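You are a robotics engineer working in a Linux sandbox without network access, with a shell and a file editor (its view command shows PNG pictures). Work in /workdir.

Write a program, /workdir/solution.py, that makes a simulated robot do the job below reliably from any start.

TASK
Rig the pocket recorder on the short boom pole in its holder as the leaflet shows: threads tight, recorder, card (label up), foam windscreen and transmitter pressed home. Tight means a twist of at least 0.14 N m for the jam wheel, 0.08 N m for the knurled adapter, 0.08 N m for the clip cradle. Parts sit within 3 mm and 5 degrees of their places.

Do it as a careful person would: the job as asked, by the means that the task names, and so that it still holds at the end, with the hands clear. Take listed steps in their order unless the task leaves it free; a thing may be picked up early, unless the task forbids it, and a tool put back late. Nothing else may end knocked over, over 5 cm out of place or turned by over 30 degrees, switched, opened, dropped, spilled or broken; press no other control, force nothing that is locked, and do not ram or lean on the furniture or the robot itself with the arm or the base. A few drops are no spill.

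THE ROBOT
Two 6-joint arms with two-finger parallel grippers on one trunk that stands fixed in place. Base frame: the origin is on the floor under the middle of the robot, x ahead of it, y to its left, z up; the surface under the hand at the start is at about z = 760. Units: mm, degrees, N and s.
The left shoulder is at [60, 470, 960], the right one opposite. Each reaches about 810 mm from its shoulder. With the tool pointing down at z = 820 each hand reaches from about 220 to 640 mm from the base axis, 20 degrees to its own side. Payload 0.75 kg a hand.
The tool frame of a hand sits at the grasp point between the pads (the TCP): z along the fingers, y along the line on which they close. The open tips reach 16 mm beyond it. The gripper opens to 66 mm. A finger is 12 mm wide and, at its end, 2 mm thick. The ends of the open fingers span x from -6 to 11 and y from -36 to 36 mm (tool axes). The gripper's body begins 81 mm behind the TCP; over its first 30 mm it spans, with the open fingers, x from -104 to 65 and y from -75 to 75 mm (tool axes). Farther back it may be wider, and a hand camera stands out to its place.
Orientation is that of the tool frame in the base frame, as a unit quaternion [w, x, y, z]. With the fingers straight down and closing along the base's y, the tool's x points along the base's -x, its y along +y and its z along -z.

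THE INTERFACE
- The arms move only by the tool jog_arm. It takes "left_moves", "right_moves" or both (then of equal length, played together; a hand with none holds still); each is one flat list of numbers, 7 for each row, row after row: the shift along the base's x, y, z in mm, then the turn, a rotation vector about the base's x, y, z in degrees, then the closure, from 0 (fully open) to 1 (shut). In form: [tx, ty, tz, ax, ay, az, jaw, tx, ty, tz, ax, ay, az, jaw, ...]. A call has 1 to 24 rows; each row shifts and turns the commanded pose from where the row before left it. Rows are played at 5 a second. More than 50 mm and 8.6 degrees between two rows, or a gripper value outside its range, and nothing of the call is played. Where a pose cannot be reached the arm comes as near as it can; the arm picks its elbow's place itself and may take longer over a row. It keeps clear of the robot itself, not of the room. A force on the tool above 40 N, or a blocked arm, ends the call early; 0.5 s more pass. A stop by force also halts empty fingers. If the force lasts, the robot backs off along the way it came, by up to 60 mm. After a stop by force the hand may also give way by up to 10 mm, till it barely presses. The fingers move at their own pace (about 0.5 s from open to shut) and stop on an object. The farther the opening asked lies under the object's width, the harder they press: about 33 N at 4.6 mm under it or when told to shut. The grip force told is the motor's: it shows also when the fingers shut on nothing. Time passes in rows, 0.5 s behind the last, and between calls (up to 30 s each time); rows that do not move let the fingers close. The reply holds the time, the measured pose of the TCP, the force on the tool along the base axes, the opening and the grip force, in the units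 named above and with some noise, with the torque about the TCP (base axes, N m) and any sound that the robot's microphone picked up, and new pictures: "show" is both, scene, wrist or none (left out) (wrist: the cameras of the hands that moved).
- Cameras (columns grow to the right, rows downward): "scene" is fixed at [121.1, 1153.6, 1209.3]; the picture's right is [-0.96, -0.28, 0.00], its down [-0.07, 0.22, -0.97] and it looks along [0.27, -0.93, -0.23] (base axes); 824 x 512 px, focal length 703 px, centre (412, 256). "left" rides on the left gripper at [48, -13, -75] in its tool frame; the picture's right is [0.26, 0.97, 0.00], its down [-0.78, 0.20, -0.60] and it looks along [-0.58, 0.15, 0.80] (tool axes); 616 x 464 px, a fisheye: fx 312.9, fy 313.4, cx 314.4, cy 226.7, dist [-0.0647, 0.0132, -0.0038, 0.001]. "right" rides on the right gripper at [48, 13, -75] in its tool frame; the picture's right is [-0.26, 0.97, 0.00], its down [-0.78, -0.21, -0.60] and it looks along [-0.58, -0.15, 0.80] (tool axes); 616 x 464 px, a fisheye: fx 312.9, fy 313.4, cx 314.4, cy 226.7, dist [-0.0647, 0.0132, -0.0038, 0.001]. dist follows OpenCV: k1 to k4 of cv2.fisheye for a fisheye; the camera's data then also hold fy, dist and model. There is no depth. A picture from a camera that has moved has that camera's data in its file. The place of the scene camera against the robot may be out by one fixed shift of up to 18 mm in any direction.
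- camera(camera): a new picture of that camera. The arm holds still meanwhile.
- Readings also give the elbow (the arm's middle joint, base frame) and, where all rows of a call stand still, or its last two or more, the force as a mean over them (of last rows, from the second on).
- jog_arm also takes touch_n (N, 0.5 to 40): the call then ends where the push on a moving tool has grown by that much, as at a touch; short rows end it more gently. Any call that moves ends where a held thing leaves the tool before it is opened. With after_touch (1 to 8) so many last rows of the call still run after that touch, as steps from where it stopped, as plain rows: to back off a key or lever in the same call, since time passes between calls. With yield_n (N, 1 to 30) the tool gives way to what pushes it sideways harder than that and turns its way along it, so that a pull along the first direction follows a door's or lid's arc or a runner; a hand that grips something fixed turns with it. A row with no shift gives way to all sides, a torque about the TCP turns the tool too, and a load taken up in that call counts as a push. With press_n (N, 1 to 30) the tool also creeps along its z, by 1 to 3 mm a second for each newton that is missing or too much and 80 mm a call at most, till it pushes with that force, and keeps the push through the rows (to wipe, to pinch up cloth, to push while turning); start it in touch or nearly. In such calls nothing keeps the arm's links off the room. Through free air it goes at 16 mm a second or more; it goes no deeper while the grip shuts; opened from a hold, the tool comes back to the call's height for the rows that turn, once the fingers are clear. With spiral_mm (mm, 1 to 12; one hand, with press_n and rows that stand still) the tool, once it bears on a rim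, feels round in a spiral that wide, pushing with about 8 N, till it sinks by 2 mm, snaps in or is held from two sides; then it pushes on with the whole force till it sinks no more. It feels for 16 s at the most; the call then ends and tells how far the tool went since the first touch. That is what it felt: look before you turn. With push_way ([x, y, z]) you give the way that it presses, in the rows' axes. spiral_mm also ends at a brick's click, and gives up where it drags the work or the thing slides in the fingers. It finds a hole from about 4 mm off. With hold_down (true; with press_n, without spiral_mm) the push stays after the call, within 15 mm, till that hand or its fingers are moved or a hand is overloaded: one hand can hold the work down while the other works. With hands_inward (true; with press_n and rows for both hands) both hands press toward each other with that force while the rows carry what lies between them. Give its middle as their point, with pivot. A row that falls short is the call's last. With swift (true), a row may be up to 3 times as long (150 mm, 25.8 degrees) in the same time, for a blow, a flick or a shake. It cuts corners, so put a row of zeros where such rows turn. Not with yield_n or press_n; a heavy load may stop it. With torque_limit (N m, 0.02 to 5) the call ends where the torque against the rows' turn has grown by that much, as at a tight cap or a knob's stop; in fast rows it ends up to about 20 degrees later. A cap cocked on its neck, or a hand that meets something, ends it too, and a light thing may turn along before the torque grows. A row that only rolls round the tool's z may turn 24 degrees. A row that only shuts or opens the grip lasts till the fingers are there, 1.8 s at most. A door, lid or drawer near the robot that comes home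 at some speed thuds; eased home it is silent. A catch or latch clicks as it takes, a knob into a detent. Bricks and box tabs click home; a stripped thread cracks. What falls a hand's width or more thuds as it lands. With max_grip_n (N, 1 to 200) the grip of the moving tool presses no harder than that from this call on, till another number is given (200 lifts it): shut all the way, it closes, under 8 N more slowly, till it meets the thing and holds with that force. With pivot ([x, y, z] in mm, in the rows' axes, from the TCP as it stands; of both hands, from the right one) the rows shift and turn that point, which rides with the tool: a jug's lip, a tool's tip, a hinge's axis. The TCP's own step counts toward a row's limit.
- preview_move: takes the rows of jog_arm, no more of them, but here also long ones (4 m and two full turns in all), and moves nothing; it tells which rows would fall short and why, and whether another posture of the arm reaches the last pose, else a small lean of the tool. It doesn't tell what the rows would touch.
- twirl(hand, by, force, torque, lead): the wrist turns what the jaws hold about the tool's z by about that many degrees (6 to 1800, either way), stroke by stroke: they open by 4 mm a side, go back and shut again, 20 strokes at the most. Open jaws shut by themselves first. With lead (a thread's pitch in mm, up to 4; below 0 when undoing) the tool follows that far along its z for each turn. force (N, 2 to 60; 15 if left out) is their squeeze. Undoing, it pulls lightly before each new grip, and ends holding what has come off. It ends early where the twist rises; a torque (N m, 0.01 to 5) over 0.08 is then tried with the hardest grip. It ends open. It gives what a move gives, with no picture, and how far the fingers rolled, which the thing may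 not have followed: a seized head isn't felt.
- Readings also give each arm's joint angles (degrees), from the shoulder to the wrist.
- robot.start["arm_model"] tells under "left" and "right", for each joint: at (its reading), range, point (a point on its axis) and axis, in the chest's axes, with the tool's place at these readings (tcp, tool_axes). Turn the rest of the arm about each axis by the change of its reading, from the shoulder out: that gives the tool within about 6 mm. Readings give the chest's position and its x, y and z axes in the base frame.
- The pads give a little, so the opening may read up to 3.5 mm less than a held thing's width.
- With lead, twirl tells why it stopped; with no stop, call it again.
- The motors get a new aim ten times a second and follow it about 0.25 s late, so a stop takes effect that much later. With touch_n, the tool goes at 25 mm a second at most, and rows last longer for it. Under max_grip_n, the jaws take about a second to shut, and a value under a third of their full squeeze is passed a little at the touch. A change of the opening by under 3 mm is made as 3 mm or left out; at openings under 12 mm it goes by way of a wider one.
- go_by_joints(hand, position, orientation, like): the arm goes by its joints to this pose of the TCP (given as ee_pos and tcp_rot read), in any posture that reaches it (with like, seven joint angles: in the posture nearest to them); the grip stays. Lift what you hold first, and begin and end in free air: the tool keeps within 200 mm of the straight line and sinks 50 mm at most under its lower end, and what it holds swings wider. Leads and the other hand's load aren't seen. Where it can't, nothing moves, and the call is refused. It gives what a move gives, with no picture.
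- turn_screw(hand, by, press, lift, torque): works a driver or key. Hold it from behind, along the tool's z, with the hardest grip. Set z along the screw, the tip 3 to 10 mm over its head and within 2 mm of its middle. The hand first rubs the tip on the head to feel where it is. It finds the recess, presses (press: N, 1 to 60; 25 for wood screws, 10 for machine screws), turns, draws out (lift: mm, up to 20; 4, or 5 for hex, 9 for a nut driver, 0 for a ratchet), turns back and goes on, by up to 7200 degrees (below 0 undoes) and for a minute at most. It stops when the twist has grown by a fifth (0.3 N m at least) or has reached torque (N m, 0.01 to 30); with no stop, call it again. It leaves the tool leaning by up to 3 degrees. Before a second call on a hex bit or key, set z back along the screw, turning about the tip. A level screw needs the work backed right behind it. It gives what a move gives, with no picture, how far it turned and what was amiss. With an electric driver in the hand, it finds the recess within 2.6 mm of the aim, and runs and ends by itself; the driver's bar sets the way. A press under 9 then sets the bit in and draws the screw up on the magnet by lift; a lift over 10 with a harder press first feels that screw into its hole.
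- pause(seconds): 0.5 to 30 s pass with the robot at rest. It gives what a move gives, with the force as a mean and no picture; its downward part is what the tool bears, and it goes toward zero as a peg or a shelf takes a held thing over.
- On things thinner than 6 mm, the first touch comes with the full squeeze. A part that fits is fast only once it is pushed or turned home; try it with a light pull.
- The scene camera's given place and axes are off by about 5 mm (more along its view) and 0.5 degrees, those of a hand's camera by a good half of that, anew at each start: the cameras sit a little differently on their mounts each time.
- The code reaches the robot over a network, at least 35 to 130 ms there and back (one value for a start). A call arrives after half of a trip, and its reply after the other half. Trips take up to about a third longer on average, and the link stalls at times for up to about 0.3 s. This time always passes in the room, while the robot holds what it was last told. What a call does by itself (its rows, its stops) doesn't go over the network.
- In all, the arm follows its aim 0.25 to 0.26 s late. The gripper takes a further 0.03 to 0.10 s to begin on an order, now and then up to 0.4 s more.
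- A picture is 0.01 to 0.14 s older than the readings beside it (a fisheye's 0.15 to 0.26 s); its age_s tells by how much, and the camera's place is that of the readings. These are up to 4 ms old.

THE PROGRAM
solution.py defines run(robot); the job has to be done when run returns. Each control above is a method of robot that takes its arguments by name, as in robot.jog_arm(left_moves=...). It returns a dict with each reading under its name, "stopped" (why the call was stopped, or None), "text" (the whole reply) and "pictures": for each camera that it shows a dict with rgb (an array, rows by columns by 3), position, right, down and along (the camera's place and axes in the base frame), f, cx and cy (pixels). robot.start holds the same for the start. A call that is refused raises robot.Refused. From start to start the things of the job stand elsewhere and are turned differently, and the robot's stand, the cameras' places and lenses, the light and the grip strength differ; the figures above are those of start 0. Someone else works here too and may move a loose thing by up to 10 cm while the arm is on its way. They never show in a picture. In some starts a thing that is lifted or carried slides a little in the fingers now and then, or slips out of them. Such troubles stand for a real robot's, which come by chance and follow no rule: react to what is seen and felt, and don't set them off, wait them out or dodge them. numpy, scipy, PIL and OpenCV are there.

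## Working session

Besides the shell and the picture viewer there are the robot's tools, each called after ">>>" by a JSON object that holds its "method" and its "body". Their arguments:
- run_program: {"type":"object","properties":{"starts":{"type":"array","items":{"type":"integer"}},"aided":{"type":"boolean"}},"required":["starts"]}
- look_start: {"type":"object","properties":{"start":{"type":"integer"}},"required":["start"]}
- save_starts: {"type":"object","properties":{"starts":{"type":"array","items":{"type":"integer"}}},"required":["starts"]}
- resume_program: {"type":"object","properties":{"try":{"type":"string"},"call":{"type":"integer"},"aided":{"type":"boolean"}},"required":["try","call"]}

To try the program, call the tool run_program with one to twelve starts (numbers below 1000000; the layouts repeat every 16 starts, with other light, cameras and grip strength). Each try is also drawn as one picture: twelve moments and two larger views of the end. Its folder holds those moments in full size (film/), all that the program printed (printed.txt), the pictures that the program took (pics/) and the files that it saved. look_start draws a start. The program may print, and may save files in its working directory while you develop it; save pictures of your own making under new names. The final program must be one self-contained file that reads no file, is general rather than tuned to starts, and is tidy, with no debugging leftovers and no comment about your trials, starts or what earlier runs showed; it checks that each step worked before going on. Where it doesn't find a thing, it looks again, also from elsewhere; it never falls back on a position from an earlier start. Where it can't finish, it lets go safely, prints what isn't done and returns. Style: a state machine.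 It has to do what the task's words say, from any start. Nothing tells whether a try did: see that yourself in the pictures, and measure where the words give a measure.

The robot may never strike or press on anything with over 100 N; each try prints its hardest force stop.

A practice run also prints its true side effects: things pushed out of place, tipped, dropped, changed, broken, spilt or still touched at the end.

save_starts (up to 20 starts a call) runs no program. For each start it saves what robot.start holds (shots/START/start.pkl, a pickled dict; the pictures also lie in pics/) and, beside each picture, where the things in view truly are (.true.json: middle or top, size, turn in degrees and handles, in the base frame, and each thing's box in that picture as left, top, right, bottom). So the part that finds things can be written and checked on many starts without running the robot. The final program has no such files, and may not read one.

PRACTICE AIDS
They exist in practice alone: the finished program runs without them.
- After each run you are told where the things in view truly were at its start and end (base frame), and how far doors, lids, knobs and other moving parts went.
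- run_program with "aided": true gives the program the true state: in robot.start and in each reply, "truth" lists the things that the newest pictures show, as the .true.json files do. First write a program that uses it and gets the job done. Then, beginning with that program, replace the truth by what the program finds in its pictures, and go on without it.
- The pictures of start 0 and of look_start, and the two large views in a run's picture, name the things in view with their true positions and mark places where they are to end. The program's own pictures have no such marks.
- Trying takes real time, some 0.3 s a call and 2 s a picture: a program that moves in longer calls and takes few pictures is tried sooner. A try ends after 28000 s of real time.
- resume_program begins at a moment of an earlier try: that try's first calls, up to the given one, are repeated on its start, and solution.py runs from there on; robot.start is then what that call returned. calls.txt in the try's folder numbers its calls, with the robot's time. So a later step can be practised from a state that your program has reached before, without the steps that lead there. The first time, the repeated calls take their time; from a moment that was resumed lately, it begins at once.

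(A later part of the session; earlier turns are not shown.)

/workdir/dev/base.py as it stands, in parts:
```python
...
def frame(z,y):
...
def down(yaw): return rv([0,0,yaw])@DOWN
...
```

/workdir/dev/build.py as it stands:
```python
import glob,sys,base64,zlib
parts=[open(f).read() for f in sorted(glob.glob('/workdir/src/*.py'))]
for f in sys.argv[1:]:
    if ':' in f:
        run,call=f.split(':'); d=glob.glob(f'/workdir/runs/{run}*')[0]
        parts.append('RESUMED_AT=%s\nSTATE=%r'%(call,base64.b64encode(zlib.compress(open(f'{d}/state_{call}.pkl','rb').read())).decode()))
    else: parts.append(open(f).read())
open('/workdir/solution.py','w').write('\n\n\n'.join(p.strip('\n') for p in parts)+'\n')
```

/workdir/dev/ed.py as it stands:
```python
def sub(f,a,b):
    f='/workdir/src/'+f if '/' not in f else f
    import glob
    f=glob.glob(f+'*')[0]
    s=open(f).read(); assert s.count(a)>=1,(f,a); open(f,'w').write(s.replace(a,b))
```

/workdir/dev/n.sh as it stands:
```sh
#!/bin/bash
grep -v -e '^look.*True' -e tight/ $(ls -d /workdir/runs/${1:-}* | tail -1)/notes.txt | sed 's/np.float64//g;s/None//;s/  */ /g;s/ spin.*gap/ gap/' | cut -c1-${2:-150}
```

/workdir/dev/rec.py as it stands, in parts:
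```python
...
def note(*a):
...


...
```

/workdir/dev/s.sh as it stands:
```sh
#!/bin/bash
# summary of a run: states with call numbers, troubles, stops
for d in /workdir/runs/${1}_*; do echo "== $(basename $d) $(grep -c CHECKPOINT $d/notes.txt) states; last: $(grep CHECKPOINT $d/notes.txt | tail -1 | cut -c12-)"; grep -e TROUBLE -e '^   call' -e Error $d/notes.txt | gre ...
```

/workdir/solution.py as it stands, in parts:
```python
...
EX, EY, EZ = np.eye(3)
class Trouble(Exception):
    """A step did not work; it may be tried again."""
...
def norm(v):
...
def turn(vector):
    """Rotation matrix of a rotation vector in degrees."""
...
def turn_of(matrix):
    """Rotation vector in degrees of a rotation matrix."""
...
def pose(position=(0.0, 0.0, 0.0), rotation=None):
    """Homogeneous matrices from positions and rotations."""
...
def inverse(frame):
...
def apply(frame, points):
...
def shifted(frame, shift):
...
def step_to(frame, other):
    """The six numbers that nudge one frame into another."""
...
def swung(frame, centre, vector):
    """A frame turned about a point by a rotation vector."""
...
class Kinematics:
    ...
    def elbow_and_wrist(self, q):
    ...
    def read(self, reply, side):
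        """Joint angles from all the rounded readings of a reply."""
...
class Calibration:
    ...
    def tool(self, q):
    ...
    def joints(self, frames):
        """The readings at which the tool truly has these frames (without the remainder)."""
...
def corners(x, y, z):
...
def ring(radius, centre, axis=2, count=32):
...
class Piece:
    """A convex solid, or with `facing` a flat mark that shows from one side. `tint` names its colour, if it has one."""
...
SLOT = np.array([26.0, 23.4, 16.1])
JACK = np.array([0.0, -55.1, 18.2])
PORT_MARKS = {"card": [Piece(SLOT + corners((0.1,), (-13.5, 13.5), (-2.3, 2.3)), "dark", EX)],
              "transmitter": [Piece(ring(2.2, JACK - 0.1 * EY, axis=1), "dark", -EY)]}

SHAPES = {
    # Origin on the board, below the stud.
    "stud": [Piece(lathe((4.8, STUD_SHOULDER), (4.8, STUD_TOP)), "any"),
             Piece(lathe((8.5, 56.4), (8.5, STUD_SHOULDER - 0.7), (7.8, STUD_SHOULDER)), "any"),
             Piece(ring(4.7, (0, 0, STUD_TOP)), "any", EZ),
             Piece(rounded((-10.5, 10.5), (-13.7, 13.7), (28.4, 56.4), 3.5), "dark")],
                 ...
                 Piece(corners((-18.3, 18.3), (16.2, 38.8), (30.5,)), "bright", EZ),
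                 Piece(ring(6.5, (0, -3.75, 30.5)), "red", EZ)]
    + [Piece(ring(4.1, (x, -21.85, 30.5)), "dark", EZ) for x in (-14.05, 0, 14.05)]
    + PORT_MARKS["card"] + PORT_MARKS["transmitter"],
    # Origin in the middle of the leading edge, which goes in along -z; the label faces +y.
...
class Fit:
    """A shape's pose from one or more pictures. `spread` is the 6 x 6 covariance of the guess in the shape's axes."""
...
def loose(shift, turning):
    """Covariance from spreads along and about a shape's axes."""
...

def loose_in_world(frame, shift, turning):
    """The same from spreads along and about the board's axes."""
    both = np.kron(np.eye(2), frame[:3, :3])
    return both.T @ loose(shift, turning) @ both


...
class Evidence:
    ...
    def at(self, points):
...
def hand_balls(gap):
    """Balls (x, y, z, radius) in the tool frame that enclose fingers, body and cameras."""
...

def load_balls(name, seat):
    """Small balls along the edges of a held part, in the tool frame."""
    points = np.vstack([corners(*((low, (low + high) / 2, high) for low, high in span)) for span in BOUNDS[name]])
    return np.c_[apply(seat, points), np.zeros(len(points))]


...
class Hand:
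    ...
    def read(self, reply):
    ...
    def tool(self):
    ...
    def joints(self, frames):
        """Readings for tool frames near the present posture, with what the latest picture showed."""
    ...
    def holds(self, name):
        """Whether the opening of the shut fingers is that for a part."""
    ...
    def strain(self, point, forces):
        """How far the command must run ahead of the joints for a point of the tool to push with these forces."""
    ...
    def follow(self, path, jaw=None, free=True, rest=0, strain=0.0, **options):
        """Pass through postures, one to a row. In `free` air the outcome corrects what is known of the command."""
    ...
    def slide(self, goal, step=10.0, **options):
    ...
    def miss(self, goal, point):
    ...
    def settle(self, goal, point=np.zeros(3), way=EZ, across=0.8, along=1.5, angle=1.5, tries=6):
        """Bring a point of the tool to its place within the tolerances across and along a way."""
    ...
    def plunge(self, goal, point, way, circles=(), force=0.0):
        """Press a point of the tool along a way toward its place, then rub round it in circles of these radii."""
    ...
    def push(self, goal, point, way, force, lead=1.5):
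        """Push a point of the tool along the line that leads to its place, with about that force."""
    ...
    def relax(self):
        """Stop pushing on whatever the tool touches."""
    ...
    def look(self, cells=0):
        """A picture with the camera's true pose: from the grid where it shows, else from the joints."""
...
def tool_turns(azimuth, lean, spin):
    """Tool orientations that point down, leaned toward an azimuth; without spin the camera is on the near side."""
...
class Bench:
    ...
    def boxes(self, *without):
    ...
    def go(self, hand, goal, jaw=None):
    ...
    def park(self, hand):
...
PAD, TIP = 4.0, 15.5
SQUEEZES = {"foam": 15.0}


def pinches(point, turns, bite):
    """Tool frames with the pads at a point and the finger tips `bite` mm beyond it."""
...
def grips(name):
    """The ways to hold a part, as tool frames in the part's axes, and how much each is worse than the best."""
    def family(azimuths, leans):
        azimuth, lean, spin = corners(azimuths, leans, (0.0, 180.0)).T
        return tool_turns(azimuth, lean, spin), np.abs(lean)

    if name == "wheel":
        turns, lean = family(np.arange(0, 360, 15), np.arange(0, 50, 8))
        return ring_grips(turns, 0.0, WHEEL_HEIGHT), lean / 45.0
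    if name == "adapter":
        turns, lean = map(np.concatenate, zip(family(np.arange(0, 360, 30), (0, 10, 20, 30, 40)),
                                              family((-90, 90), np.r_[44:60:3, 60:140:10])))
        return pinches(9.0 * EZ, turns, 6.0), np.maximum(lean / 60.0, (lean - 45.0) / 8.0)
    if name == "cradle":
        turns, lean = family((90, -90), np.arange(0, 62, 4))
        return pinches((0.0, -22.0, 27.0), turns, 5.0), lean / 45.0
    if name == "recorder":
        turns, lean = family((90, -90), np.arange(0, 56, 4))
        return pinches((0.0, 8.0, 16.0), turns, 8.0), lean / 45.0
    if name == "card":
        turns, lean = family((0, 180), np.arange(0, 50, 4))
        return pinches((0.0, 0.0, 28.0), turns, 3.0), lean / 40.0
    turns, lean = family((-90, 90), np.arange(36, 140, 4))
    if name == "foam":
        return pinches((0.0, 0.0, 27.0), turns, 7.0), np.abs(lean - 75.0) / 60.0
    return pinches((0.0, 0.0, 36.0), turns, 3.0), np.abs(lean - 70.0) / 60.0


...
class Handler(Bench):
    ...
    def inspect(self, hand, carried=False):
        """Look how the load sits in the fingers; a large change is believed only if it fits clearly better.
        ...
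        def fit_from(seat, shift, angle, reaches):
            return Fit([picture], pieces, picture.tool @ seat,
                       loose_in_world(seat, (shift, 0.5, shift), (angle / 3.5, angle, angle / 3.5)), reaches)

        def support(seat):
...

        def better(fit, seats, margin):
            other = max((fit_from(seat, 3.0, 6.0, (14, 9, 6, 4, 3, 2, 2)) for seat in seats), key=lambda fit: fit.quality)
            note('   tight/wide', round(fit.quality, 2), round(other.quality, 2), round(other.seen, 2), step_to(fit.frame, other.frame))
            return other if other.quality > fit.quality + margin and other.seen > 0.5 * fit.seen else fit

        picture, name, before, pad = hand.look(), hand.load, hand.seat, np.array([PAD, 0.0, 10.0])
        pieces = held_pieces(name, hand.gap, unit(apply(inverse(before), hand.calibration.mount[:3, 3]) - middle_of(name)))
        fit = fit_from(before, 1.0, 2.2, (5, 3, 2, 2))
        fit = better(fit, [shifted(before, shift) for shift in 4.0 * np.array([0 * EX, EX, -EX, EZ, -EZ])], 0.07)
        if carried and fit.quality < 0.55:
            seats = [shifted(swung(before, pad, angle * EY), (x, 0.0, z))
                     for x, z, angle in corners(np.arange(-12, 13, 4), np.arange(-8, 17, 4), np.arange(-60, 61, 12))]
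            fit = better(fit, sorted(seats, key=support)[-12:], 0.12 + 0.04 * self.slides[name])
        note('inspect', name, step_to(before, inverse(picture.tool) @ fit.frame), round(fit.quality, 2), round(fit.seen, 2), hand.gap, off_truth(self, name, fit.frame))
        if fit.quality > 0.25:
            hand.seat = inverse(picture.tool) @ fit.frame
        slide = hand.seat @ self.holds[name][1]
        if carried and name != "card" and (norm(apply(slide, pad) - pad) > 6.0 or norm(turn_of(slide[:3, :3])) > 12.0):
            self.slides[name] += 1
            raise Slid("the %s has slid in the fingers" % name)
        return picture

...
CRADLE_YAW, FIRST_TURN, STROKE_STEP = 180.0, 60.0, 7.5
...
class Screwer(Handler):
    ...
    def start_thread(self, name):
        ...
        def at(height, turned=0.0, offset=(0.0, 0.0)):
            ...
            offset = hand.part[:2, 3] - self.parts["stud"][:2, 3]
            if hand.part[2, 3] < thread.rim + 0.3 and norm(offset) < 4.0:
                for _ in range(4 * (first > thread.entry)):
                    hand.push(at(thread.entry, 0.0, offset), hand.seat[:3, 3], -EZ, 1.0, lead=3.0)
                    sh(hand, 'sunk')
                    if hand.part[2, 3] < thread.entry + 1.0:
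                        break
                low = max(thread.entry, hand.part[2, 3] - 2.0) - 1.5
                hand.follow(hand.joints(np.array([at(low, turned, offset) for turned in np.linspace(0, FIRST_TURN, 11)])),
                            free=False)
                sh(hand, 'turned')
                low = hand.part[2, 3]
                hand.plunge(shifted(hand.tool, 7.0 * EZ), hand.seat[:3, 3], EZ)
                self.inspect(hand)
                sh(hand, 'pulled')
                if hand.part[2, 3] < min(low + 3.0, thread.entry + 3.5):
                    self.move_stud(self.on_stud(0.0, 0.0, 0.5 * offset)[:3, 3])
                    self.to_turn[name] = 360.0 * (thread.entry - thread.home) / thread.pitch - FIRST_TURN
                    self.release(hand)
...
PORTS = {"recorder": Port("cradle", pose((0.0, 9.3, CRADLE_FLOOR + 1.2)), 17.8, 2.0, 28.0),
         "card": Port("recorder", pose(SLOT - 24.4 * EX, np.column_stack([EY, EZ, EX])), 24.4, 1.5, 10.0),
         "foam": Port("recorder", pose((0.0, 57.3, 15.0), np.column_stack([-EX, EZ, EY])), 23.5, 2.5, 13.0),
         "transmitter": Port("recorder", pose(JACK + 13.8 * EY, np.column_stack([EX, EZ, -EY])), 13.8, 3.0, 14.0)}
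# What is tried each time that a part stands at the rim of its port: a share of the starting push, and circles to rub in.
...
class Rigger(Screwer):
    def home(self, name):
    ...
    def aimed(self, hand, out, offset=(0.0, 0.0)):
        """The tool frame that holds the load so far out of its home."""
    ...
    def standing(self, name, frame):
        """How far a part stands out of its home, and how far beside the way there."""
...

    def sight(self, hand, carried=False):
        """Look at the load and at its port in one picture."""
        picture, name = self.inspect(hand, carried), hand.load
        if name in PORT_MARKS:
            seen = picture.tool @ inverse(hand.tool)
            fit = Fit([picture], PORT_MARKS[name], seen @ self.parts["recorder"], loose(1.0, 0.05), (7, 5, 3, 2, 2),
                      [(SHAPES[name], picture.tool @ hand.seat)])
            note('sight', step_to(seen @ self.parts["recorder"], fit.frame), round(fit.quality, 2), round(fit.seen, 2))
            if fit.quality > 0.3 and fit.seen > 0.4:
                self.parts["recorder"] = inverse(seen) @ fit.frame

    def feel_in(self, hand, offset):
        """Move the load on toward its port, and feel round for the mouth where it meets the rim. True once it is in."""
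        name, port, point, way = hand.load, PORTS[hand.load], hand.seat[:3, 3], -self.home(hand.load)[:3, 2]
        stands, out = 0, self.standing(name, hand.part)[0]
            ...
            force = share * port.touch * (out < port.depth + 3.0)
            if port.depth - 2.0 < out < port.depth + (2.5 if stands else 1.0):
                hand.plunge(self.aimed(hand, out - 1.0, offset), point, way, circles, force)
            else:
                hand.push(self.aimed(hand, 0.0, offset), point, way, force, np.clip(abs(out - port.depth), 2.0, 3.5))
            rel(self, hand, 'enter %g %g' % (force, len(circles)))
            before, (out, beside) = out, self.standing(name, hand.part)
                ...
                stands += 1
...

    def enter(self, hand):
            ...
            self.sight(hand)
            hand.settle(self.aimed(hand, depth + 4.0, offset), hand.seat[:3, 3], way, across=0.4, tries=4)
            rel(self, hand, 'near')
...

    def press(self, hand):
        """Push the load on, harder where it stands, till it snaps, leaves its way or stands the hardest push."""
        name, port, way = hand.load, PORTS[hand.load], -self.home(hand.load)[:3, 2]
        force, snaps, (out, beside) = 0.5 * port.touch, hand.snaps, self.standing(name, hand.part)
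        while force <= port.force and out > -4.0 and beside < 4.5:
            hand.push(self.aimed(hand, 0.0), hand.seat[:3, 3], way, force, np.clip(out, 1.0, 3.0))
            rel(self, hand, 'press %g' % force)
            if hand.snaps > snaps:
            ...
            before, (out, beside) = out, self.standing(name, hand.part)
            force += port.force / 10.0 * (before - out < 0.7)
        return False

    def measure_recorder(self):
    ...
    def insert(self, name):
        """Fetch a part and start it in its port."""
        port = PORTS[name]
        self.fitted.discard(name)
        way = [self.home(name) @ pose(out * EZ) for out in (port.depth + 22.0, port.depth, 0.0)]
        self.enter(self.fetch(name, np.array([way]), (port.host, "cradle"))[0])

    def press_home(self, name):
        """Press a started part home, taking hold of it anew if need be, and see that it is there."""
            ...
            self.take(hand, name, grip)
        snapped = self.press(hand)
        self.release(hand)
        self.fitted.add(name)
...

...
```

```bash
cd /workdir/dev; cp -r ../src /workdir/dev/src_036; cat > e.py <<'EOF'
from ed import sub
sub('45','''def loose_in_world(frame, shift, turning):
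    """The same from spreads along and about the board's axes."""
    both = np.kron(np.eye(2), frame[:3, :3])
    return both.T @ loose(shift, turning) @ both''','''def loose_in_world(frame, shift, turning, centre=None):
    """The same from spreads along and about the outer axes, with turns about a given centre."""
    change = np.eye(6)
    if centre is not None:
        change[:3, 3:] = np.radians(np.cross(np.eye(3), frame[:3, 3] - centre)).T
    change = np.kron(np.eye(2), frame[:3, :3].T) @ change
    return change @ loose(shift, turning) @ change.T''')
sub('40','''PORT_MARKS = {"card": [Piece(SLOT + corners((0.1,), (-13.5, 13.5), (-2.3, 2.3)), "dark", EX)],
              "transmitter": [Piece(ring(2.2, JACK - 0.1 * EY, axis=1), "dark", -EY)]}
''','')
sub('40','''                 Piece(ring(6.5, (0, -3.75, 30.5)), "red", EZ)]
''','''                 Piece(ring(6.5, (0, -3.75, 30.5)), "red", EZ),
                 Piece(SLOT + corners((0.1,), (-13.5, 13.5), (-2.3, 2.3)), "dark", EX),
                 Piece(ring(2.2, JACK - 0.1 * EY, axis=1), "dark", -EY)]
''')
sub('40','''for x in (-14.05, 0, 14.05)]
    + PORT_MARKS["card"] + PORT_MARKS["transmitter"],''','''for x in (-14.05, 0, 14.05)],''')
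sub('70','''    return pinches((0.0, 0.0, 36.0), turns, 3.0), np.abs(lean - 70.0) / 60.0
''','''    tools = pinches((0.0, 0.0, 36.0), turns, 3.0)
    plug_hidden = np.clip((10.0 - apply(tools, [CAMERA_PLACE])[:, 0, 2]) / 25.0, 0.0, None)
    return tools, np.abs(lean - 70.0) / 60.0 + plug_hidden
''')
sub('70','''SQUEEZES = {"foam": 15.0}
''','''CAMERA_PLACE = (48.0, 0.0, -75.0)
SQUEEZES = {"foam": 15.0}
''')
sub('70','''                       loose_in_world(seat, (shift, 0.5, shift), (angle / 3.5, angle, angle / 3.5)), reaches)
''','''                       loose_in_world(seat, (shift, 0.5, shift), (angle / 3.5, angle, angle / 3.5), pad), reaches, covers)
''')
sub('70','''            other = max((fit_from(seat, 3.0, 6.0, (14, 9, 6, 4, 3, 2, 2)) for seat in seats), key=lambda fit: fit.quality)
''','''            other = max((fit_from(seat, 3.0, 6.0, (14, 9, 6, 4, 3, 2, 2)) for seat in seats), key=merit)
''')
sub('70','''            return other if other.quality > fit.quality + margin and other.seen > 0.5 * fit.seen else fit
''','''            return other if merit(other) > merit(fit) + margin and other.seen > 0.5 * fit.seen else fit
''')
sub('70','''        def better(fit, seats, margin):
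''','''        def slid(seat, since):
            change = seat @ inverse(since)
            return norm(apply(change, pad) - pad), norm(turn_of(change[:3, :3]))

        def merit(fit):
            return fit.quality - np.dot(slid(inverse(picture.tool) @ fit.frame, before), (0.002, 0.0015))

        def better(fit, seats, margin):
''')
sub('70','''        fit = fit_from(before, 1.0, 2.2, (5, 3, 2, 2))
''','''        covers = self.covers("holder", "stud", "wheel", "adapter") if name in ("card", "transmitter") else ()
        fit = fit_from(before, 1.0, 2.2, (5, 3, 2, 2))
''')
sub('70','''            seats = [shifted(swung(before, pad, angle * EY), (x, 0.0, z))
                     for x, z, angle in corners(np.arange(-12, 13, 4), np.arange(-8, 17, 4), np.arange(-60, 61, 12))]
            fit = better(fit, sorted(seats, key=support)[-12:], 0.12 + 0.04 * self.slides[name])
''','''            angles = np.arange(-24, 25, 12) if name == "foam" else np.arange(-60, 61, 12)
            seats = [shifted(swung(before, pad, angle * EY), (x, 0.0, z))
                     for x, z, angle in corners(np.arange(-12, 13, 4), np.arange(-8, 17, 4), angles)]
            fit = better(fit, sorted(seats, key=support)[-12:], 0.09 + 0.04 * self.slides[name])
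''')
sub('70','''        slide = hand.seat @ self.holds[name][1]
        if carried and name != "card" and (norm(apply(slide, pad) - pad) > 6.0 or norm(turn_of(slide[:3, :3])) > 12.0):
''','''        if carried and np.any(np.array(slid(hand.seat, inverse(self.holds[name][1]))) > SLIDES.get(name, (6.0, 12.0))):
''')
sub('70','''SQUEEZES = {"foam": 15.0}
''','''SQUEEZES = {"foam": 15.0}
# How far a part may shift and turn in the fingers before it has to be taken anew.
SLIDES = {"card": (np.inf, np.inf), "foam": (10.0, 20.0)}
''')
sub('80','''                hand.follow(hand.joints(np.array([at(low, turned, offset) for turned in np.linspace(0, FIRST_TURN, 11)])),
                            free=False)
''','''                turning = [at(low, turned, offset) for turned in np.r_[0.0, np.linspace(0.0, FIRST_TURN, 11)]]
                hand.follow(hand.joints(np.array(turning)), free=False, strain=hand.strain(hand.seat[:3, 3], -2.5 * EZ))
''')
sub('85','''        """Look at the load and at its port in one picture."""
        picture, name = self.inspect(hand, carried), hand.load
        if name in PORT_MARKS:
            seen = picture.tool @ inverse(hand.tool)
            fit = Fit([picture], PORT_MARKS[name], seen @ self.parts["recorder"], loose(1.0, 0.05), (7, 5, 3, 2, 2),
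                      [(SHAPES[name], picture.tool @ hand.seat)])
            note('sight', step_to(seen @ self.parts["recorder"], fit.frame), round(fit.quality, 2), round(fit.seen, 2))
            if fit.quality > 0.3 and fit.seen > 0.4:
                self.parts["recorder"] = inverse(seen) @ fit.frame
''','''        """Look at the load, and in the same picture at the recorder if that is where the load goes."""
        picture, name = self.inspect(hand, carried), hand.load
        if PORTS[name].host == "recorder":
            seen = picture.tool @ inverse(hand.tool)
            covers = self.covers("recorder", "holder", "stud") + [(SHAPES[name], picture.tool @ hand.seat)]
            fit = Fit([picture], SHAPES["recorder"], seen @ self.parts["recorder"], loose(1.2, 0.2), (8, 6, 4, 3, 2, 2),
                      covers)
            note('sight', step_to(seen @ self.parts["recorder"], fit.frame), round(fit.quality, 2), round(fit.seen, 2))
            if fit.quality > 0.4 and fit.seen > 0.08:
                self.parts["recorder"] = inverse(seen) @ fit.frame
''')
sub('85','''pose(JACK + 13.8 * EY, np''','''pose(JACK + (0.0, 13.8, 0.8), np''')
sub('85','''13.8, 3.0, 14.0)}''','''13.8, 3.0, 24.0)}
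# A level push above this would slide the pole's holder, unless the other hand holds that down.
HOLDER_GRIP = 11.5''')
sub('85','''            if port.depth - 2.0 < out < port.depth + (2.5 if stands else 1.0):
                hand.plunge(self.aimed(hand, out - 1.0, offset), point, way, circles, force)
            else:
                hand.push(self.aimed(hand, 0.0, offset), point, way, force, np.clip(abs(out - port.depth), 2.0, 3.5))
''','''            if out > port.depth - 2.0:
                hand.plunge(self.aimed(hand, min(out - 1.0, port.depth - 0.5), offset), point, way, circles, force)
            else:
                hand.push(self.aimed(hand, 0.0, self.guided(hand)), point, way, force, min(port.depth - out, 3.5))
''')
sub('85','''    def sight(self''','''    def guided(self, hand):
        """A narrow port decides where the load runs; steering against that would only jam it."""
        return (inverse(self.home(hand.load)) @ hand.part)[:2, 3] * (0.7 if hand.load in ("card", "transmitter") else 0.0)

    def sight(self''')
sub('85','''    def press(self, hand):
        """Push the load on, harder where it stands, till it snaps, leaves its way or stands the hardest push."""
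        name, port, way = hand.load, PORTS[hand.load], -self.home(hand.load)[:3, 2]
        force, snaps, (out, beside) = 0.5 * port.touch, hand.snaps, self.standing(name, hand.part)
        while force <= port.force and out > -4.0 and beside < 4.5:
            hand.push(self.aimed(hand, 0.0), hand.seat[:3, 3], way, force, np.clip(out, 1.0, 3.0))
''','''    def press(self, hand, force, hardest):
        """Push the load on, harder where it stands, till it snaps, leaves its way or stands the hardest push."""
        name, way = hand.load, -self.home(hand.load)[:3, 2]
        snaps, offset, (out, beside) = hand.snaps, self.guided(hand), self.standing(name, hand.part)
        while force <= hardest and out > -4.0 and beside < 5.0:
            hand.push(self.aimed(hand, 0.0, offset), hand.seat[:3, 3], way, force, np.clip(out, 1.0, 3.0))
''')
sub('85','''            force += port.force / 10.0 * (before - out < 0.7)
        return False
''','''            force += hardest / 9.5 * (before - out < 0.7)
        return False

    def press_braced(self, hand):
        """Press on harder while the shut finger tips of the other hand hold the pole's holder down."""
        helper, fixtures = next(other for other in self.hands.values() if other is not hand), self.fixtures
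        spots = apply(self.parts["holder"], corners((-38.0,), (-40.0, 0.0, 60.0, 150.0, 220.0, 290.0), (8.0,)))
        azimuth, lean, spin = corners(np.arange(-90, 91, 15), np.arange(0, 46, 9), (0, 180)).T
        tools, tip = pinches(spots[:, None], tool_turns(azimuth, lean, spin), 0.0), np.array([PAD, 0.0, TIP])
        hand.relax()
        self.fixtures = fixtures + arm_boxes(hand)
        try:
            steps = np.stack([shifted(tools, height * EZ) for height in (45.0, 10.0)], axis=-3)
            ease = (self.ease(helper, steps, 0.0, self.boxes()) - lean / 30.0
                    + 0.01 * norm(spots - hand.tool[:3, 3])[:, None])
            if not np.isfinite(ease.max()):
                raise Trouble("the other hand does not reach the holder")
            goal = tools[np.unravel_index(ease.argmax(), ease.shape)]
            note('brace', helper.side, goal[:3, 3], goal[:3, 2])
            self.out.add(helper.side)
            self.go(helper, helper.calibration.joints(shifted(goal, 45.0 * EZ)), 0.0)
            helper.look()
            helper.slide(shifted(goal, 3.0 * EZ), 6.0)
            for force in (3.0, 9.0, 16.0):
                helper.push(goal, tip, -EZ, force)
                note('braced', helper.miss(goal, tip), helper.force)
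            snapped = self.press(hand, 0.6 * HOLDER_GRIP, PORTS[hand.load].force)
            hand.relax()
            helper.relax()
            helper.slide(shifted(helper.tool, 45.0 * EZ))
            self.park(helper)
            self.out.remove(helper.side)
            return snapped
        finally:
            self.fixtures = fixtures
''')
sub('85','''        snapped = self.press(hand)
''','''        port = PORTS[name]
        hardest = port.force if name == "recorder" else min(port.force, HOLDER_GRIP)
        snapped = self.press(hand, 0.5 * port.touch, hardest)
        if not snapped and port.force > hardest and self.standing(name, hand.part)[0] > -1.0:
            snapped = self.press_braced(hand)
''')
sub('50','''def load_balls(''','''def arm_boxes(hand):
    """Cubes round a hand and its forearm."""
    balls = hand_balls(hand.gap)
    elbow, wrist, _ = hand.kinematics.elbow_and_wrist(hand.q)
    forearm = np.linspace(wrist, elbow, 6) - hand.calibration.terms[:3]
    centres, radii = np.vstack([apply(hand.tool, balls[:, :3]), forearm]), np.r_[balls[:, 3], np.full(6, 45.0)]
    return [(pose(centre), np.full(3, radius + 15.0)) for centre, radius in zip(centres, radii)]


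def load_balls(''')
sub('85','''hand.settle(self.aimed(hand, depth + 4.0, offset)''','''hand.settle(self.aimed(hand, depth + 3.5, offset)''')
EOF
python e.py && grep -n PORT_MARKS ../src/*; cat > ebrace.py <<'EOF'
HOLDER_GRIP = 6.0
EOF
python build.py rec.py x.py ebrace.py && python -c "
import ast;ast.parse(open('/workdir/solution.py').read())"; cat > t2.py <<'EOF'
from lib import *
F=pose((10,20,30),turn((20,40,10))); c=np.array([1.,2,3])
S=loose_in_world(F,1e-6,(0,2.0,0),c); G=swung(F,c,2.0*EY); print(step_to(F,G), np.sqrt(np.diag(S)))
EOF
python t2.py
```

```text
[ 0.9  -0.16  0.38  0.54  1.86 -0.51] [0.9  0.16 0.39 0.54 1.86 0.51]
```

>>> {"method": "run_program", "body": {"starts": [1,2,4,5], "aided": true}}

```text
start 1: the program ran to its end; ended at 1409 s after 896 calls; force stops 0; side effects: none; picture: runs/037_start1/film.png
truly, at the start (base frame, mm): jam wheel middle [395.0, -178.0, 776.0], turned 3.0 degrees; knurled adapter middle [371.0, 249.0, 780.0], turned 47.0 degrees; clip cradle middle [382.0, 147.0, 791.0], turned 16.0 degrees; pocket recorder middle [455.0, -500.0, 786.0], turned 75.0 degrees; recorder card middle [338.0, -380.0, 789.0], turned -90.0 degrees; foam windscreen middle [488.0, -400.0, 792.0], turned -90.0 degrees; plug-in transmitter middle [325.0, -260.0, 779.0], turned -90.0 degrees; short boom pole middle [488.0, 58.0, 821.0], turned -180.0 degrees; work board middle [413.0, -100.0, 773.0], turned -90.0 degrees; fur windscreen middle [633.0, -142.0, 812.0], turned 12.0 degrees; leaflet middle [687.0, 222.0, 893.0], turned -88.0 degrees
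truly, at the end (base frame, mm): jam wheel middle [488.0, -100.0, 861.0], turned 90.0 degrees; knurled adapter middle [488.0, -100.0, 878.0], turned -173.0 degrees; clip cradle middle [488.0, -98.0, 902.0], turned -179.0 degrees; pocket recorder middle [488.0, -109.0, 918.0], turned -179.0 degrees; foam windscreen middle [489.0, -189.0, 918.0], turned -179.0 degrees; plug-in transmitter middle [487.0, -41.0, 922.0], turned -180.0 degrees; rail clamp middle [620.0, -630.0, 798.0], slid to -0.0 (shut -35.0, open 135.0); red wing screw middle [620.0, -687.0, 796.0], turned to 0.0 degrees (shut 0.0, open 120.0); clapperboard middle [666.0, 608.0, 770.0], turned -81.0 degrees
truly, parts that move: rail clamp slides from -35 (shut) to 135 (open) mm: -0 at the start, -0 to -0 on the way, -0 at the end; lock wheel turns from 0 (shut) to 180 (open) degrees: 0 at the start, 0 to 0 on the way, 0 at the end; cable tie strap turns from 0 (shut) to 80 (open) degrees: -0 at the start, -0 to -0 on the way, -0 at the end; small lock collar turns from 0 (shut) to 120 (open) degrees: 0 at the start, 0 to 0 on the way, 0 at the end; red wing screw turns from 0 (shut) to 120 (open) degrees: 0 at the start, 0 to 0 on the way, 0 at the end; level rocker turns from 0 (shut) to 8 (open) degrees: -0 at the start, -0 to -0 on the way, -0 at the end; record key slides from 0 (shut) to 1 (open) mm: -0 at the start, -0 to -0 on the way, -0 at the end; play key slides from 0 (shut) to 1 (open) mm: -0 at the start, -0 to -0 on the way, -0 at the end
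The recorder is rigged.

start 2: the program ran to its end; ended at 2243 s after 1524 calls; force stops 0; side effects: none; picture: runs/037_start2/film.png
truly, at the start (base frame, mm): jam wheel middle [328.0, 138.0, 776.0], turned -132.0 degrees; knurled adapter middle [340.0, -85.0, 780.0], turned -173.0 degrees; clip cradle middle [346.0, 280.0, 790.0], turned -90.0 degrees; pocket recorder middle [471.0, -148.0, 786.0], turned 24.0 degrees; recorder card middle [338.0, -280.0, 789.0], turned -90.0 degrees; foam windscreen middle [488.0, -300.0, 792.0], turned -90.0 degrees; plug-in transmitter middle [325.0, -160.0, 779.0], turned -90.0 degrees; short boom pole middle [488.0, 157.0, 821.0], turned 180.0 degrees; work board middle [413.0, 0.0, 773.0], turned -90.0 degrees; fur windscreen middle [633.0, -55.0, 812.0], turned 13.0 degrees; leaflet middle [680.0, 311.0, 893.0], turned -87.0 degrees
truly, at the end (base frame, mm): jam wheel middle [488.0, -1.0, 861.0], turned -45.0 degrees; knurled adapter middle [488.0, -1.0, 878.0], turned 79.0 degrees; clip cradle middle [489.0, 2.0, 902.0], turned 165.0 degrees; pocket recorder middle [486.0, -9.0, 918.0], turned 165.0 degrees; recorder card middle [462.0, -27.0, 919.0], turned 75.0 degrees; foam windscreen middle [466.0, -87.0, 918.0], turned 165.0 degrees; plug-in transmitter middle [504.0, 57.0, 922.0], turned 165.0 degrees; rail clamp middle [620.0, -530.0, 798.0], slid to -0.0 (shut -35.0, open 135.0)
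truly, parts that move: rail clamp slides from -35 (shut) to 135 (open) mm: -0 at the start, -0 to -0 on the way, -0 at the end; desk stand column slides from 0 (shut) to 65 (open) mm: -0 at the start, -0 to -0 on the way, -0 at the end; big lock collar turns from 0 (shut) to 120 (open) degrees: 0 at the start, 0 to 0 on the way, 0 at the end; small lock collar turns from 0 (shut) to 120 (open) degrees: 0 at the start, 0 to 0 on the way, 0 at the end; cable tie strap turns from 0 (shut) to 80 (open) degrees: -0 at the start, -0 to -0 on the way, -0 at the end; lock wheel turns from 0 (shut) to 180 (open) degrees: 0 at the start, 0 to 0 on the way, 0 at the end; card flap turns from 0 (shut) to 140 (open) degrees: 0.9 at the start, 0.9 to 0.9 on the way, 0.9 at the end; record key slides from 0 (shut) to 1 (open) mm: -0 at the start, -0 to -0 on the way, -0 at the end
start the adapter: the fingers did not get round the adapter
press the recorder home: the recorder is not home
press the recorder home: the recorder is not home
press the recorder home: the recorder is not home
press the recorder home: the recorder is not home
press the transmitter home: the transmitter is not home
The recorder is rigged.

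start 4: the program ran to its end; ended at 1475 s after 963 calls; force stops 0; side effects: none; picture: runs/037_start4/film.png
truly, at the start (base frame, mm): jam wheel middle [335.0, 183.0, 776.0], turned -141.0 degrees; knurled adapter middle [260.0, 136.0, 780.0], turned 18.0 degrees; clip cradle middle [276.0, 324.0, 791.0], turned -11.0 degrees; pocket recorder middle [414.0, -220.0, 786.0], turned 142.0 degrees; recorder card middle [288.0, -330.0, 789.0], turned -90.0 degrees; foam windscreen middle [438.0, -350.0, 792.0], turned -90.0 degrees; plug-in transmitter middle [275.0, -210.0, 779.0], turned -90.0 degrees; work board middle [363.0, -50.0, 773.0], turned -90.0 degrees; fur windscreen middle [570.0, -73.0, 812.0], turned 12.0 degrees; short boom pole middle [438.0, 108.0, 821.0], turned -180.0 degrees; card flap middle [672.0, -116.0, 836.0], turned to 0.9 degrees (shut 0.0, open 140.0); audio recorder middle [659.0, -105.0, 801.0], turned 12.0 degrees; lock wheel middle [676.0, -54.0, 800.0], turned to 0.0 degrees (shut 0.0, open 180.0); recorder cradle middle [683.0, -100.0, 800.0], turned 12.0 degrees; leaflet middle [624.0, 291.0, 893.0], turned -88.0 degrees; microphone cable middle [714.0, 1.0, 810.0]
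truly, at the end (base frame, mm): jam wheel middle [437.0, -51.0, 861.0], turned -91.0 degrees; knurled adapter middle [437.0, -51.0, 878.0], turned -164.0 degrees; clip cradle middle [438.0, -49.0, 902.0], turned 167.0 degrees; pocket recorder middle [431.0, -76.0, 918.0], turned 167.0 degrees; recorder card middle [408.0, -95.0, 919.0], turned 77.0 degrees; foam windscreen middle [413.0, -154.0, 918.0], turned 167.0 degrees; plug-in transmitter middle [447.0, -8.0, 922.0], turned 167.0 degrees; rail clamp middle [570.0, -580.0, 798.0], slid to -0.0 (shut -35.0, open 135.0); red wing screw middle [570.0, -637.0, 796.0], turned to 0.0 degrees (shut 0.0, open 120.0); desk stand clutch middle [610.0, -810.0, 886.0], turned to 0.0 degrees (shut 0.0, open 120.0); desk stand column middle [610.0, -810.0, 868.0], slid to -0.0 (shut 0.0, open 65.0); leaflet middle [624.0, 291.0, 893.0], turned -88.0 degrees
truly, parts that move: card flap turns from 0 (shut) to 140 (open) degrees: 0.9 at the start, 0.9 to 0.9 on the way, 0.9 at the end; lock wheel turns from 0 (shut) to 180 (open) degrees: 0 at the start, 0 to 0 on the way, 0 at the end; rail clamp slides from -35 (shut) to 135 (open) mm: -0 at the start, -0 to -0 on the way, -0 at the end; desk stand clutch turns from 0 (shut) to 120 (open) degrees: 0 at the start, 0 to 0 on the way, 0 at the end; desk stand column slides from 0 (shut) to 65 (open) mm: -0 at the start, -0 to -0 on the way, -0 at the end; clapper stick turns from 0 (shut) to 45 (open) degrees: 0 at the start, 0 to 0 on the way, 0 at the end; big lock collar turns from 0 (shut) to 120 (open) degrees: 0 at the start, 0 to 0 on the way, 0 at the end; small lock collar turns from 0 (shut) to 120 (open) degrees: 0 at the start, 0 to 0 on the way, 0 at the end
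press the transmitter home: the transmitter is not home
The recorder is rigged.

start 5: the program ran to its end; ended at 1696 s after 1133 calls; force stops 0; side effects: none; picture: runs/037_start5/film.png
truly, at the start (base frame, mm): jam wheel middle [310.0, 80.0, 776.0], turned -45.0 degrees; knurled adapter middle [401.0, 350.0, 780.0], turned 24.0 degrees; clip cradle middle [345.0, 280.0, 790.0], turned -90.0 degrees; pocket recorder middle [344.0, -36.0, 786.0], turned -72.0 degrees; recorder card middle [338.0, -280.0, 789.0], turned -90.0 degrees; foam windscreen middle [488.0, -300.0, 792.0], turned -90.0 degrees; plug-in transmitter middle [325.0, -160.0, 779.0], turned -90.0 degrees; short boom pole middle [488.0, 158.0, 821.0], turned -180.0 degrees; work board middle [413.0, 0.0, 773.0], turned -90.0 degrees; fur windscreen middle [615.0, -88.0, 812.0], turned 10.0 degrees; leaflet middle [680.0, 275.0, 893.0], turned -90.0 degrees
truly, at the end (base frame, mm): jam wheel middle [488.0, -1.0, 861.0], turned 16.0 degrees; knurled adapter middle [488.0, -1.0, 878.0], turned -128.0 degrees; clip cradle middle [488.0, 1.0, 902.0], turned 166.0 degrees; pocket recorder middle [486.0, -9.0, 918.0], turned 166.0 degrees; recorder card middle [462.0, -27.0, 919.0], turned 76.0 degrees; foam windscreen middle [466.0, -87.0, 918.0], turned 166.0 degrees; plug-in transmitter middle [502.0, 57.0, 922.0], turned 166.0 degrees; rail clamp middle [620.0, -530.0, 798.0], slid to -0.0 (shut -35.0, open 135.0); desk stand clutch middle [660.0, -760.0, 886.0], turned to 0.0 degrees (shut 0.0, open 120.0); desk stand column middle [660.0, -760.0, 868.0], slid to -0.0 (shut 0.0, open 65.0)
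truly, parts that move: rail clamp slides from -35 (shut) to 135 (open) mm: -0 at the start, -0 to -0 on the way, -0 at the end; desk stand clutch turns from 0 (shut) to 120 (open) degrees: 0 at the start, 0 to 0 on the way, 0 at the end; desk stand column slides from 0 (shut) to 65 (open) mm: -0 at the start, -0 to -0 on the way, -0 at the end; big lock collar turns from 0 (shut) to 120 (open) degrees: 0 at the start, 0 to 0 on the way, 0 at the end; small lock collar turns from 0 (shut) to 120 (open) degrees: 0 at the start, 0 to 0 on the way, 0 at the end; cable tie strap turns from 0 (shut) to 80 (open) degrees: -0 at the start, -0 to -0 on the way, -0 at the end; level rocker turns from 0 (shut) to 8 (open) degrees: -0 at the start, -0 to -0 on the way, -0 at the end; lock wheel turns from 0 (shut) to 180 (open) degrees: 0 at the start, 0 to 0 on the way, 0 at the end
on the way to a view: the right arm was stopped: None
The recorder is rigged.
```

```bash
cd /workdir/dev; ./s.sh 037; ./n.sh 037_start4 140 | sed -n '/press the recorder home/,$p' | grep -v -e '^inspect' -e '^look' -e ^front -e ^refit -e ^take -e '^find'
```

```text
== 037_start1 17 states; last: 895 leave the cradle tight t=1404
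== 037_start2 23 states; last: 1522 leave the cradle tight t=2236
   call 361 jog_arm None ["right hand out of reach, approached as far as the arm can: row 3 (row 3: the arm would meet the robot's body; short by 8.0 
   call 363 jog_arm None ["right hand out of reach, approached as far as the arm can: row 2 (row 2: the arm would meet the robot's body; short by 15.0
   call 365 jog_arm None ["right hand out of reach, approached as far as the arm can: row 2 (row 2: the arm would meet the robot's body; short by 7.0 
   call 367 jog_arm None ["right hand out of reach, approached as far as the arm can: row 2 (row 2: the arm would meet the robot's body; short by 38.0
TROUBLE 368 start the adapter the fingers did not get round the adapter
   call 877 jog_arm stopped in row 4 (right hand): the arm was blocked (hand on something outside)
TROUBLE 1014 press the recorder home the recorder is not home
TROUBLE 1053 press the recorder home the recorder is not home
TROUBLE 1095 press the recorder home the recorder is not home
TROUBLE 1135 press the recorder home the recorder is not home
   call 1422 jog_arm stopped in row 1 (left hand): the arm was blocked
   call 1424 jog_arm stopped in row 5 (left hand): the arm was blocked
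== 037_start4 18 states; last: 962 leave the cradle tight t=1469
   call 893 jog_arm None ['heard: pop']
TROUBLE 913 press the transmitter home the transmitter is not home
== 037_start5 17 states; last: 1132 leave the cradle tight t=1690
   call 751 jog_arm stopped in row 4 (right hand): the arm was blocked (hand on something outside)
   call 870 jog_arm None ["right hand out of reach, approached as far as the arm can: row 3 (row 3: the arm would meet the robot's body; short by 5.0 
   call 1110 jog_arm stopped in row 3 (left hand): the arm was blocked
CHECKPOINT 665 press the recorder home t=1026
press 1 666 [0.3 1.2 2.4 0.2 0.1 0. ] F [ 2.6 2.9 -1.2] 51.9
press 1 667 [ 0.2 0.6 1.9 -0. 0.1 0.1] F [-3.1 -4.9 4.4] 51.9
press 3.94737 668 [-0. 0.6 1.7 -0. 0.1 0. ] F [-6.2 -9.9 7.5] 51.9
press 6.89474 669 [-0.2 0.5 1.5 0.1 0. 0.1] F [ -7.2 -11.1 11. ] 51.9
press 9.84211 670 [-0.2 0.8 1.3 -0.1 -0.2 0. ] F [-3. -3.6 13.8] 51.9
 call 671 jog_arm ['heard: snap']
press 12.7895 671 [-0.1 1. 0.4 0.1 -0.2 0. ] F [-4.8 -7.6 21.7] 51.9
recorder [ 0. 0. 0.1 -0.2 0.1 0.2] 165.9 0.62
 TRUE clip cradle [438.0, -47.0, 902.0] 166.0 0
 TRUE pocket recorder [435.0, -58.0, 918.0] 166.0 0
CHECKPOINT 681 set in the card t=1048
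plan card right grip [ 0. 0. -1.] [-1. 0. -0.] direct 
sight [ 0.9 0.1 0.1 0. -0. -0. ] 0.54 0.53
sight [ 0.2 -0.2 0.1 0. -0. -0. ] 0.52 0.51
sight [-0.2 0. -0.1 0. -0. -0. ] 0.56 0.46
near 719 [ 0.3 0. 27.2 0.3 -0.6 -0.1] F [-0.4 -2.3 0.9] 0.9
enter 0 0 720 [-0. -0.8 24.3 0.1 -0.5 -0.1] F [-1.4 -2.5 0.1] 0.9
enter 0 0 721 [-0.2 -0.7 24.2 0.1 -0.5 -0.2] F [-1.3 -2.9 0.1] 0.9
enter 0.45 0 722 [-0.3 -0.6 24.2 0.1 -0.5 -0.2] F [ 0.4 2.4 -1.6] 0.9
enter 1.5 0 723 [-0.2 -0.6 23.9 0.1 -0.6 -0.2] F [-1.6 -1.2 0.3] 0.9
enter 1.5 1 724 [ 0. -0. 21.5 0.3 -0.6 -0. ] F [ 0.9 4.1 -1.2] 0.9
enter 1.5 1 725 [-0.2 0.3 17.5 0.2 0. -0.3] F [-0.9 6.1 -1.9] 0.9
 TRUE recorder card [395.0, -73.0, 919.0] 77.0 91
CHECKPOINT 728 press the card home t=1118
press 0.75 729 [ 0.5 0.1 15.6 0.4 0.1 0.1] F [-0.6 5.2 -2.4] 0.9
press 0.75 730 [ 0.4 -0.4 13.3 -0.1 0.1 -0.1] F [-1.1 1.8 -1.9] 0.9
press 0.75 731 [ 0. 0.5 9.9 -0.2 -0.1 -0.4] F [-3.9 -3.6 0.3] 0.9
press 0.75 732 [ 0. 0.1 9.6 -0.1 0.1 -0.1] F [-3.9 0.6 1.3] 0.9
press 1.38158 733 [-0.1 0.1 9. -0.2 -0. -0.1] F [-5.6 -2.8 1.2] 0.9
press 2.01316 734 [ 0. 0.2 8.1 -0.2 0. -0.1] F [-6. -1.4 0.9] 0.9
press 2.01316 735 [-0.1 -0. 7.3 -0.2 0. -0.1] F [-7.1 -3. 1.2] 0.9
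press 2.01316 736 [-0.1 -0.1 6.9 -0.2 0. -0.1] F [-7. -0.4 1.4] 0.9
press 2.64474 737 [-0.3 0.2 6.9 -0.1 0.1 -0.3] F [-6.6 -1.1 1.8] 0.9
press 3.27632 738 [-0.1 0.3 4.9 -0.2 0.1 -0.2] F [-5. -1.8 0.5] 0.9
press 3.27632 739 [-0.1 0.4 1.1 0. 0.1 -0.2] F [-5.3 0.1 2.3] 0.9
 call 740 jog_arm ['heard: snap']
press 3.27632 740 [-0.1 0.3 0.2 0. 0.1 -0.3] F [-4.7 -0.9 0.2] 0.9
recorder [-0.1 0.3 0.3 -0.2 0.1 0.3] 166.1 0.71
fit card [-0.7 -0.1 0.1 0. 0.1 0.5] 0.75
 TRUE clip cradle [439.0, -47.0, 902.0] 166.0 0
 TRUE recorder card [412.0, -76.0, 919.0] 77.0 90
CHECKPOINT 757 keep the cradle tight t=1160
 TRUE clip cradle [439.0, -47.0, 902.0] 166.0 0
CHECKPOINT 758 set on the foam t=1160
plan foam right grip [ 0. -1. 0.2] [0. 0.2 1. ] direct 
sight [-0.3 -0.3 0. 0.1 -0. -0.1] 0.61 1.0
sight [-0.1 0. -0.1 0.1 -0. -0.1] 0.63 1.0
sight [ 0.1 0.2 0.1 0. -0. -0. ] 0.63 1.0
near 795 [-0.4 2.4 27.4 2.6 0.1 -0.2] F [-2.8 -3.2 -1.9] 57.2
enter 0 0 796 [ 0.1 1. 23. 3.9 0.1 0. ] F [3.4 2.3 0.3] 57.2
enter 0 0 797 [ 0.2 1.4 23.1 3.9 0. -0. ] F [-4.7 -4.6 -3.1] 57.2
enter 0.75 0 798 [ 0. -0.4 22.2 4.3 0.1 -0. ] F [ 0.5 1.2 -0.9] 57.2
enter 0.75 0 799 [-0.1 0. 21.8 4.4 0.1 0. ] F [-2.5 -2.8 -2.3] 57.2
enter 2.5 0 800 [-0.5 0.3 18.9 4.9 0.4 0.3] F [ 1.3 -0.2 -0.5] 57.2
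 TRUE foam windscreen [411.0, -154.0, 917.0] 166.0 94
CHECKPOINT 803 press the foam home t=1225
press 1.25 804 [ 0. 0.2 14.7 0.3 -0.1 0.2] F [-6.5 -7.3 -4.7] 57.2
press 1.25 805 [ 0.4 0.2 10.5 0.4 0. 0.2] F [-6. -8.1 -3.8] 57.2
press 1.25 806 [ 0.5 -0.1 6.8 0.2 0.1 0. ] F [-7.1 -8.1 -4.4] 57.2
press 1.25 807 [ 0.4 -0. 3.2 0.2 0.3 0. ] F [-6.5 -8.6 -4. ] 57.2
press 1.25 808 [ 0.6 -0.4 1. -0.1 -0. -0.1] F [-7.4 -9.7 -3.3] 57.2
press 1.25 809 [ 0.4 -0.2 1.1 -0.2 -0.1 -0.2] F [ -7. -10.4 -8.8] 57.2
press 1.88158 810 [ 0.5 -0.3 0.8 -0.1 -0.1 -0.1] F [-4.2 -6. -4.5] 57.2
press 2.51316 811 [ 0.5 -0.2 0.7 -0.1 -0.1 -0.1] F [ -7.2 -10.6 -6.2] 57.2
 call 812 jog_arm ['heard: snap']
press 3.14474 812 [ 0.1 -0.1 -0.2 0. -0. -0.1] F [-1. -3.3 -2.5] 57.2
recorder [-0.8 0.3 0.2 -0. 0.2 -0.5] 165.6 0.65
fit foam [ 0. -0.5 -0.6 0.1 0.3 0.4] 0.44
 TRUE clip cradle [439.0, -47.0, 902.0] 166.0 0
 TRUE foam windscreen [416.0, -136.0, 918.0] 166.0 90
CHECKPOINT 828 set in the transmitter t=1260
plan transmitter right grip [ 0. -0.9 0.5] [0. 0.5 0.9] direct 
sight [-0.3 0.3 0.1 -0.1 -0. 0.1] 0.7 0.3
sight [-0.2 -0.1 0.1 -0. 0. -0. ] 0.82 0.28
sight [ 0.2 -0.3 0. -0.1 0. 0. ] 0.85 0.35
near 860 [ 0.4 -0.8 16.2 1.5 -0.1 0.2] F [6.9 8.4 0.6] 18.8
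enter 0 0 861 [-0.2 -1. 15.4 1.7 -0. 0.1] F [ 5.1 4.3 -0.5] 18.8
enter 0 0 862 [ 0.7 -0.7 15.7 1.6 0. 0.3] F [ 3.1 4. -0.7] 18.8
enter 0.9 0 863 [ 0.9 -2.6 14. 2.1 0.1 0.4] F [-2.4 -2. -2.8] 18.8
enter 0.9 0 864 [ 0.3 -0.2 12.1 2.8 0.2 0.2] F [-4.6 -3.6 -5.7] 18.8
enter 0.9 0 865 [ 0.3 -0.6 11.9 2.8 0.1 0.2] F [ 6.9 7.6 -0.2] 18.8
enter 3 0 866 [ 0.2 -0.7 10.7 3.1 0.2 0.3] F [ 3.7 6.1 -0.1] 18.8
enter 3 0 867 [ 0.4 -0.6 6.4 0.3 0. 0.1] F [ 6.2 10.4 -1.6] 18.8
 TRUE plug-in transmitter [454.0, 14.0, 922.0] 166.0 91
CHECKPOINT 870 press the transmitter home t=1319
press 1.5 871 [ 0.3 0.5 4.6 -0.2 -0.3 -0.1] F [12.2 16.7 -1.6] 18.8
press 1.5 872 [ 1. 0.4 3.9 -0.4 -0.3 -0.1] F [13.4 18.1 -2.8] 18.8
press 2.13158 873 [ 1.8 0.6 3.7 -0.6 -0.1 -0.1] F [ 7.6 14.1 -6.1] 18.8
press 2.76316 874 [ 1.8 1.5 3.5 -0.3 0.4 -0.2] F [ 0.2 5.8 -7.2] 18.8
press 3.39474 875 [ 1.9 1.4 3.4 -0.5 0.2 -0.2] F [13.1 18.1 -1.1] 18.8
press 4.02632 876 [ 1.8 1.4 3.3 -0.5 0.1 -0.2] F [ 8.2 14.6 -1.3] 18.8
press 4.65789 877 [ 2. 1.4 3. -0.6 0.3 -0.1] F [11. 18.7 -0.2] 18.8
press 5.28947 878 [ 1.9 1.3 1.4 -0.2 0.3 -0.1] F [ 8.6 13.9 0.9] 18.8
press 5.28947 879 [ 1.8 1.3 1.4 -0.4 0.3 -0.1] F [ 7.9 13.4 0.9] 18.8
press 5.92105 880 [ 1.8 1.4 1.3 -0.3 0.3 -0. ] F [-1.6 5.3 -2.6] 18.8
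brace left [ 28.4 291.3 22.5] [ 0.3 0. -1. ]
braced [-0.6 -0.7 -3.1 0.2 0.1 0.2] [-1.4 1.4 13.7]
braced [-0.8 -0.7 -3. -0.1 -0.1 0.2] [-9.6 7.6 21.7]
braced [-1. -0.7 -3. -0.2 0.1 0.3] [-4. 3.6 35.1]
press 3.6 890 [ 1.5 1.3 0.8 -0.1 0.1 -0.3] F [ 7.5 12.9 -2.6] 18.8
press 6.12632 891 [ 1.6 1.3 0.7 -0.2 0.2 -0.1] F [ 4.5 11.4 -3.7] 18.8
press 8.65263 892 [ 1.6 1.3 0.5 -0.2 0.1 -0.1] F [ 7.8 16.6 -1.4] 18.8
 call 893 jog_arm ['heard: pop']
press 11.1789 893 [-0.2 0.7 -6.6 1.2 -0.2 0.7] F [0.1 6.9 2.5] 18.8
recorder [-0.5 9.6 -0.7 0.1 0.1 0.9] 166.5 0.7
fit transmitter [-0.4 0.8 1.4 0.3 -0.2 0.4] 0.86
TROUBLE 913 press the transmitter home the transmitter is not home
 TRUE clip cradle [438.0, -49.0, 902.0] 167.0 0
 TRUE plug-in transmitter [450.0, 0.0, 922.0] 166.0 90
CHECKPOINT 918 press the transmitter home t=1406
recorder [ 0.2 9.3 0.2 0.2 -0.3 -0.2] 166.4 0.61
fit transmitter [-0.5 -0. 2.8 0. -0.3 -1.1] 0.68
press 1.5 939 [ 1.1 0.1 0.1 0.1 -0.1 -0.2] F [-6.5 -5.1 0.6] 19.0
press 1.5 940 [ 1. 0.1 -1. 0.1 0.3 0. ] F [6.6 8.7 1.1] 19.0
press 1.5 941 [ 1.1 0.1 -2.4 -0.1 -0.1 -0. ] F [6.8 9.2 0.6] 19.0
press 1.5 942 [ 1.1 0. -2.6 -0.2 -0.2 -0.1] F [5.5 6.8 3.6] 19.0
press 2.13158 943 [ 1.1 0.2 -3.2 -0.1 0.2 -0.2] F [0.7 3.5 0.3] 19.0
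press 2.76316 944 [ 1. -0.2 -3.8 -0.4 -0.1 -0.2] F [6.1 7. 3.7] 19.0
press 3.39474 945 [ 1.1 -0.1 -4.8 -0.1 -0. -0.1] F [-1.7 -0.2 1. ] 19.0
recorder [-0.6 18.6 0.2 -0. 0.3 0.3] 166.6 0.73
fit transmitter [0.1 0.7 1.2 0.2 1.1 0.6] 0.7
 TRUE clip cradle [438.0, -49.0, 902.0] 167.0 0
 TRUE plug-in transmitter [447.0, -8.0, 922.0] 167.0 91
CHECKPOINT 962 leave the cradle tight t=1469
```

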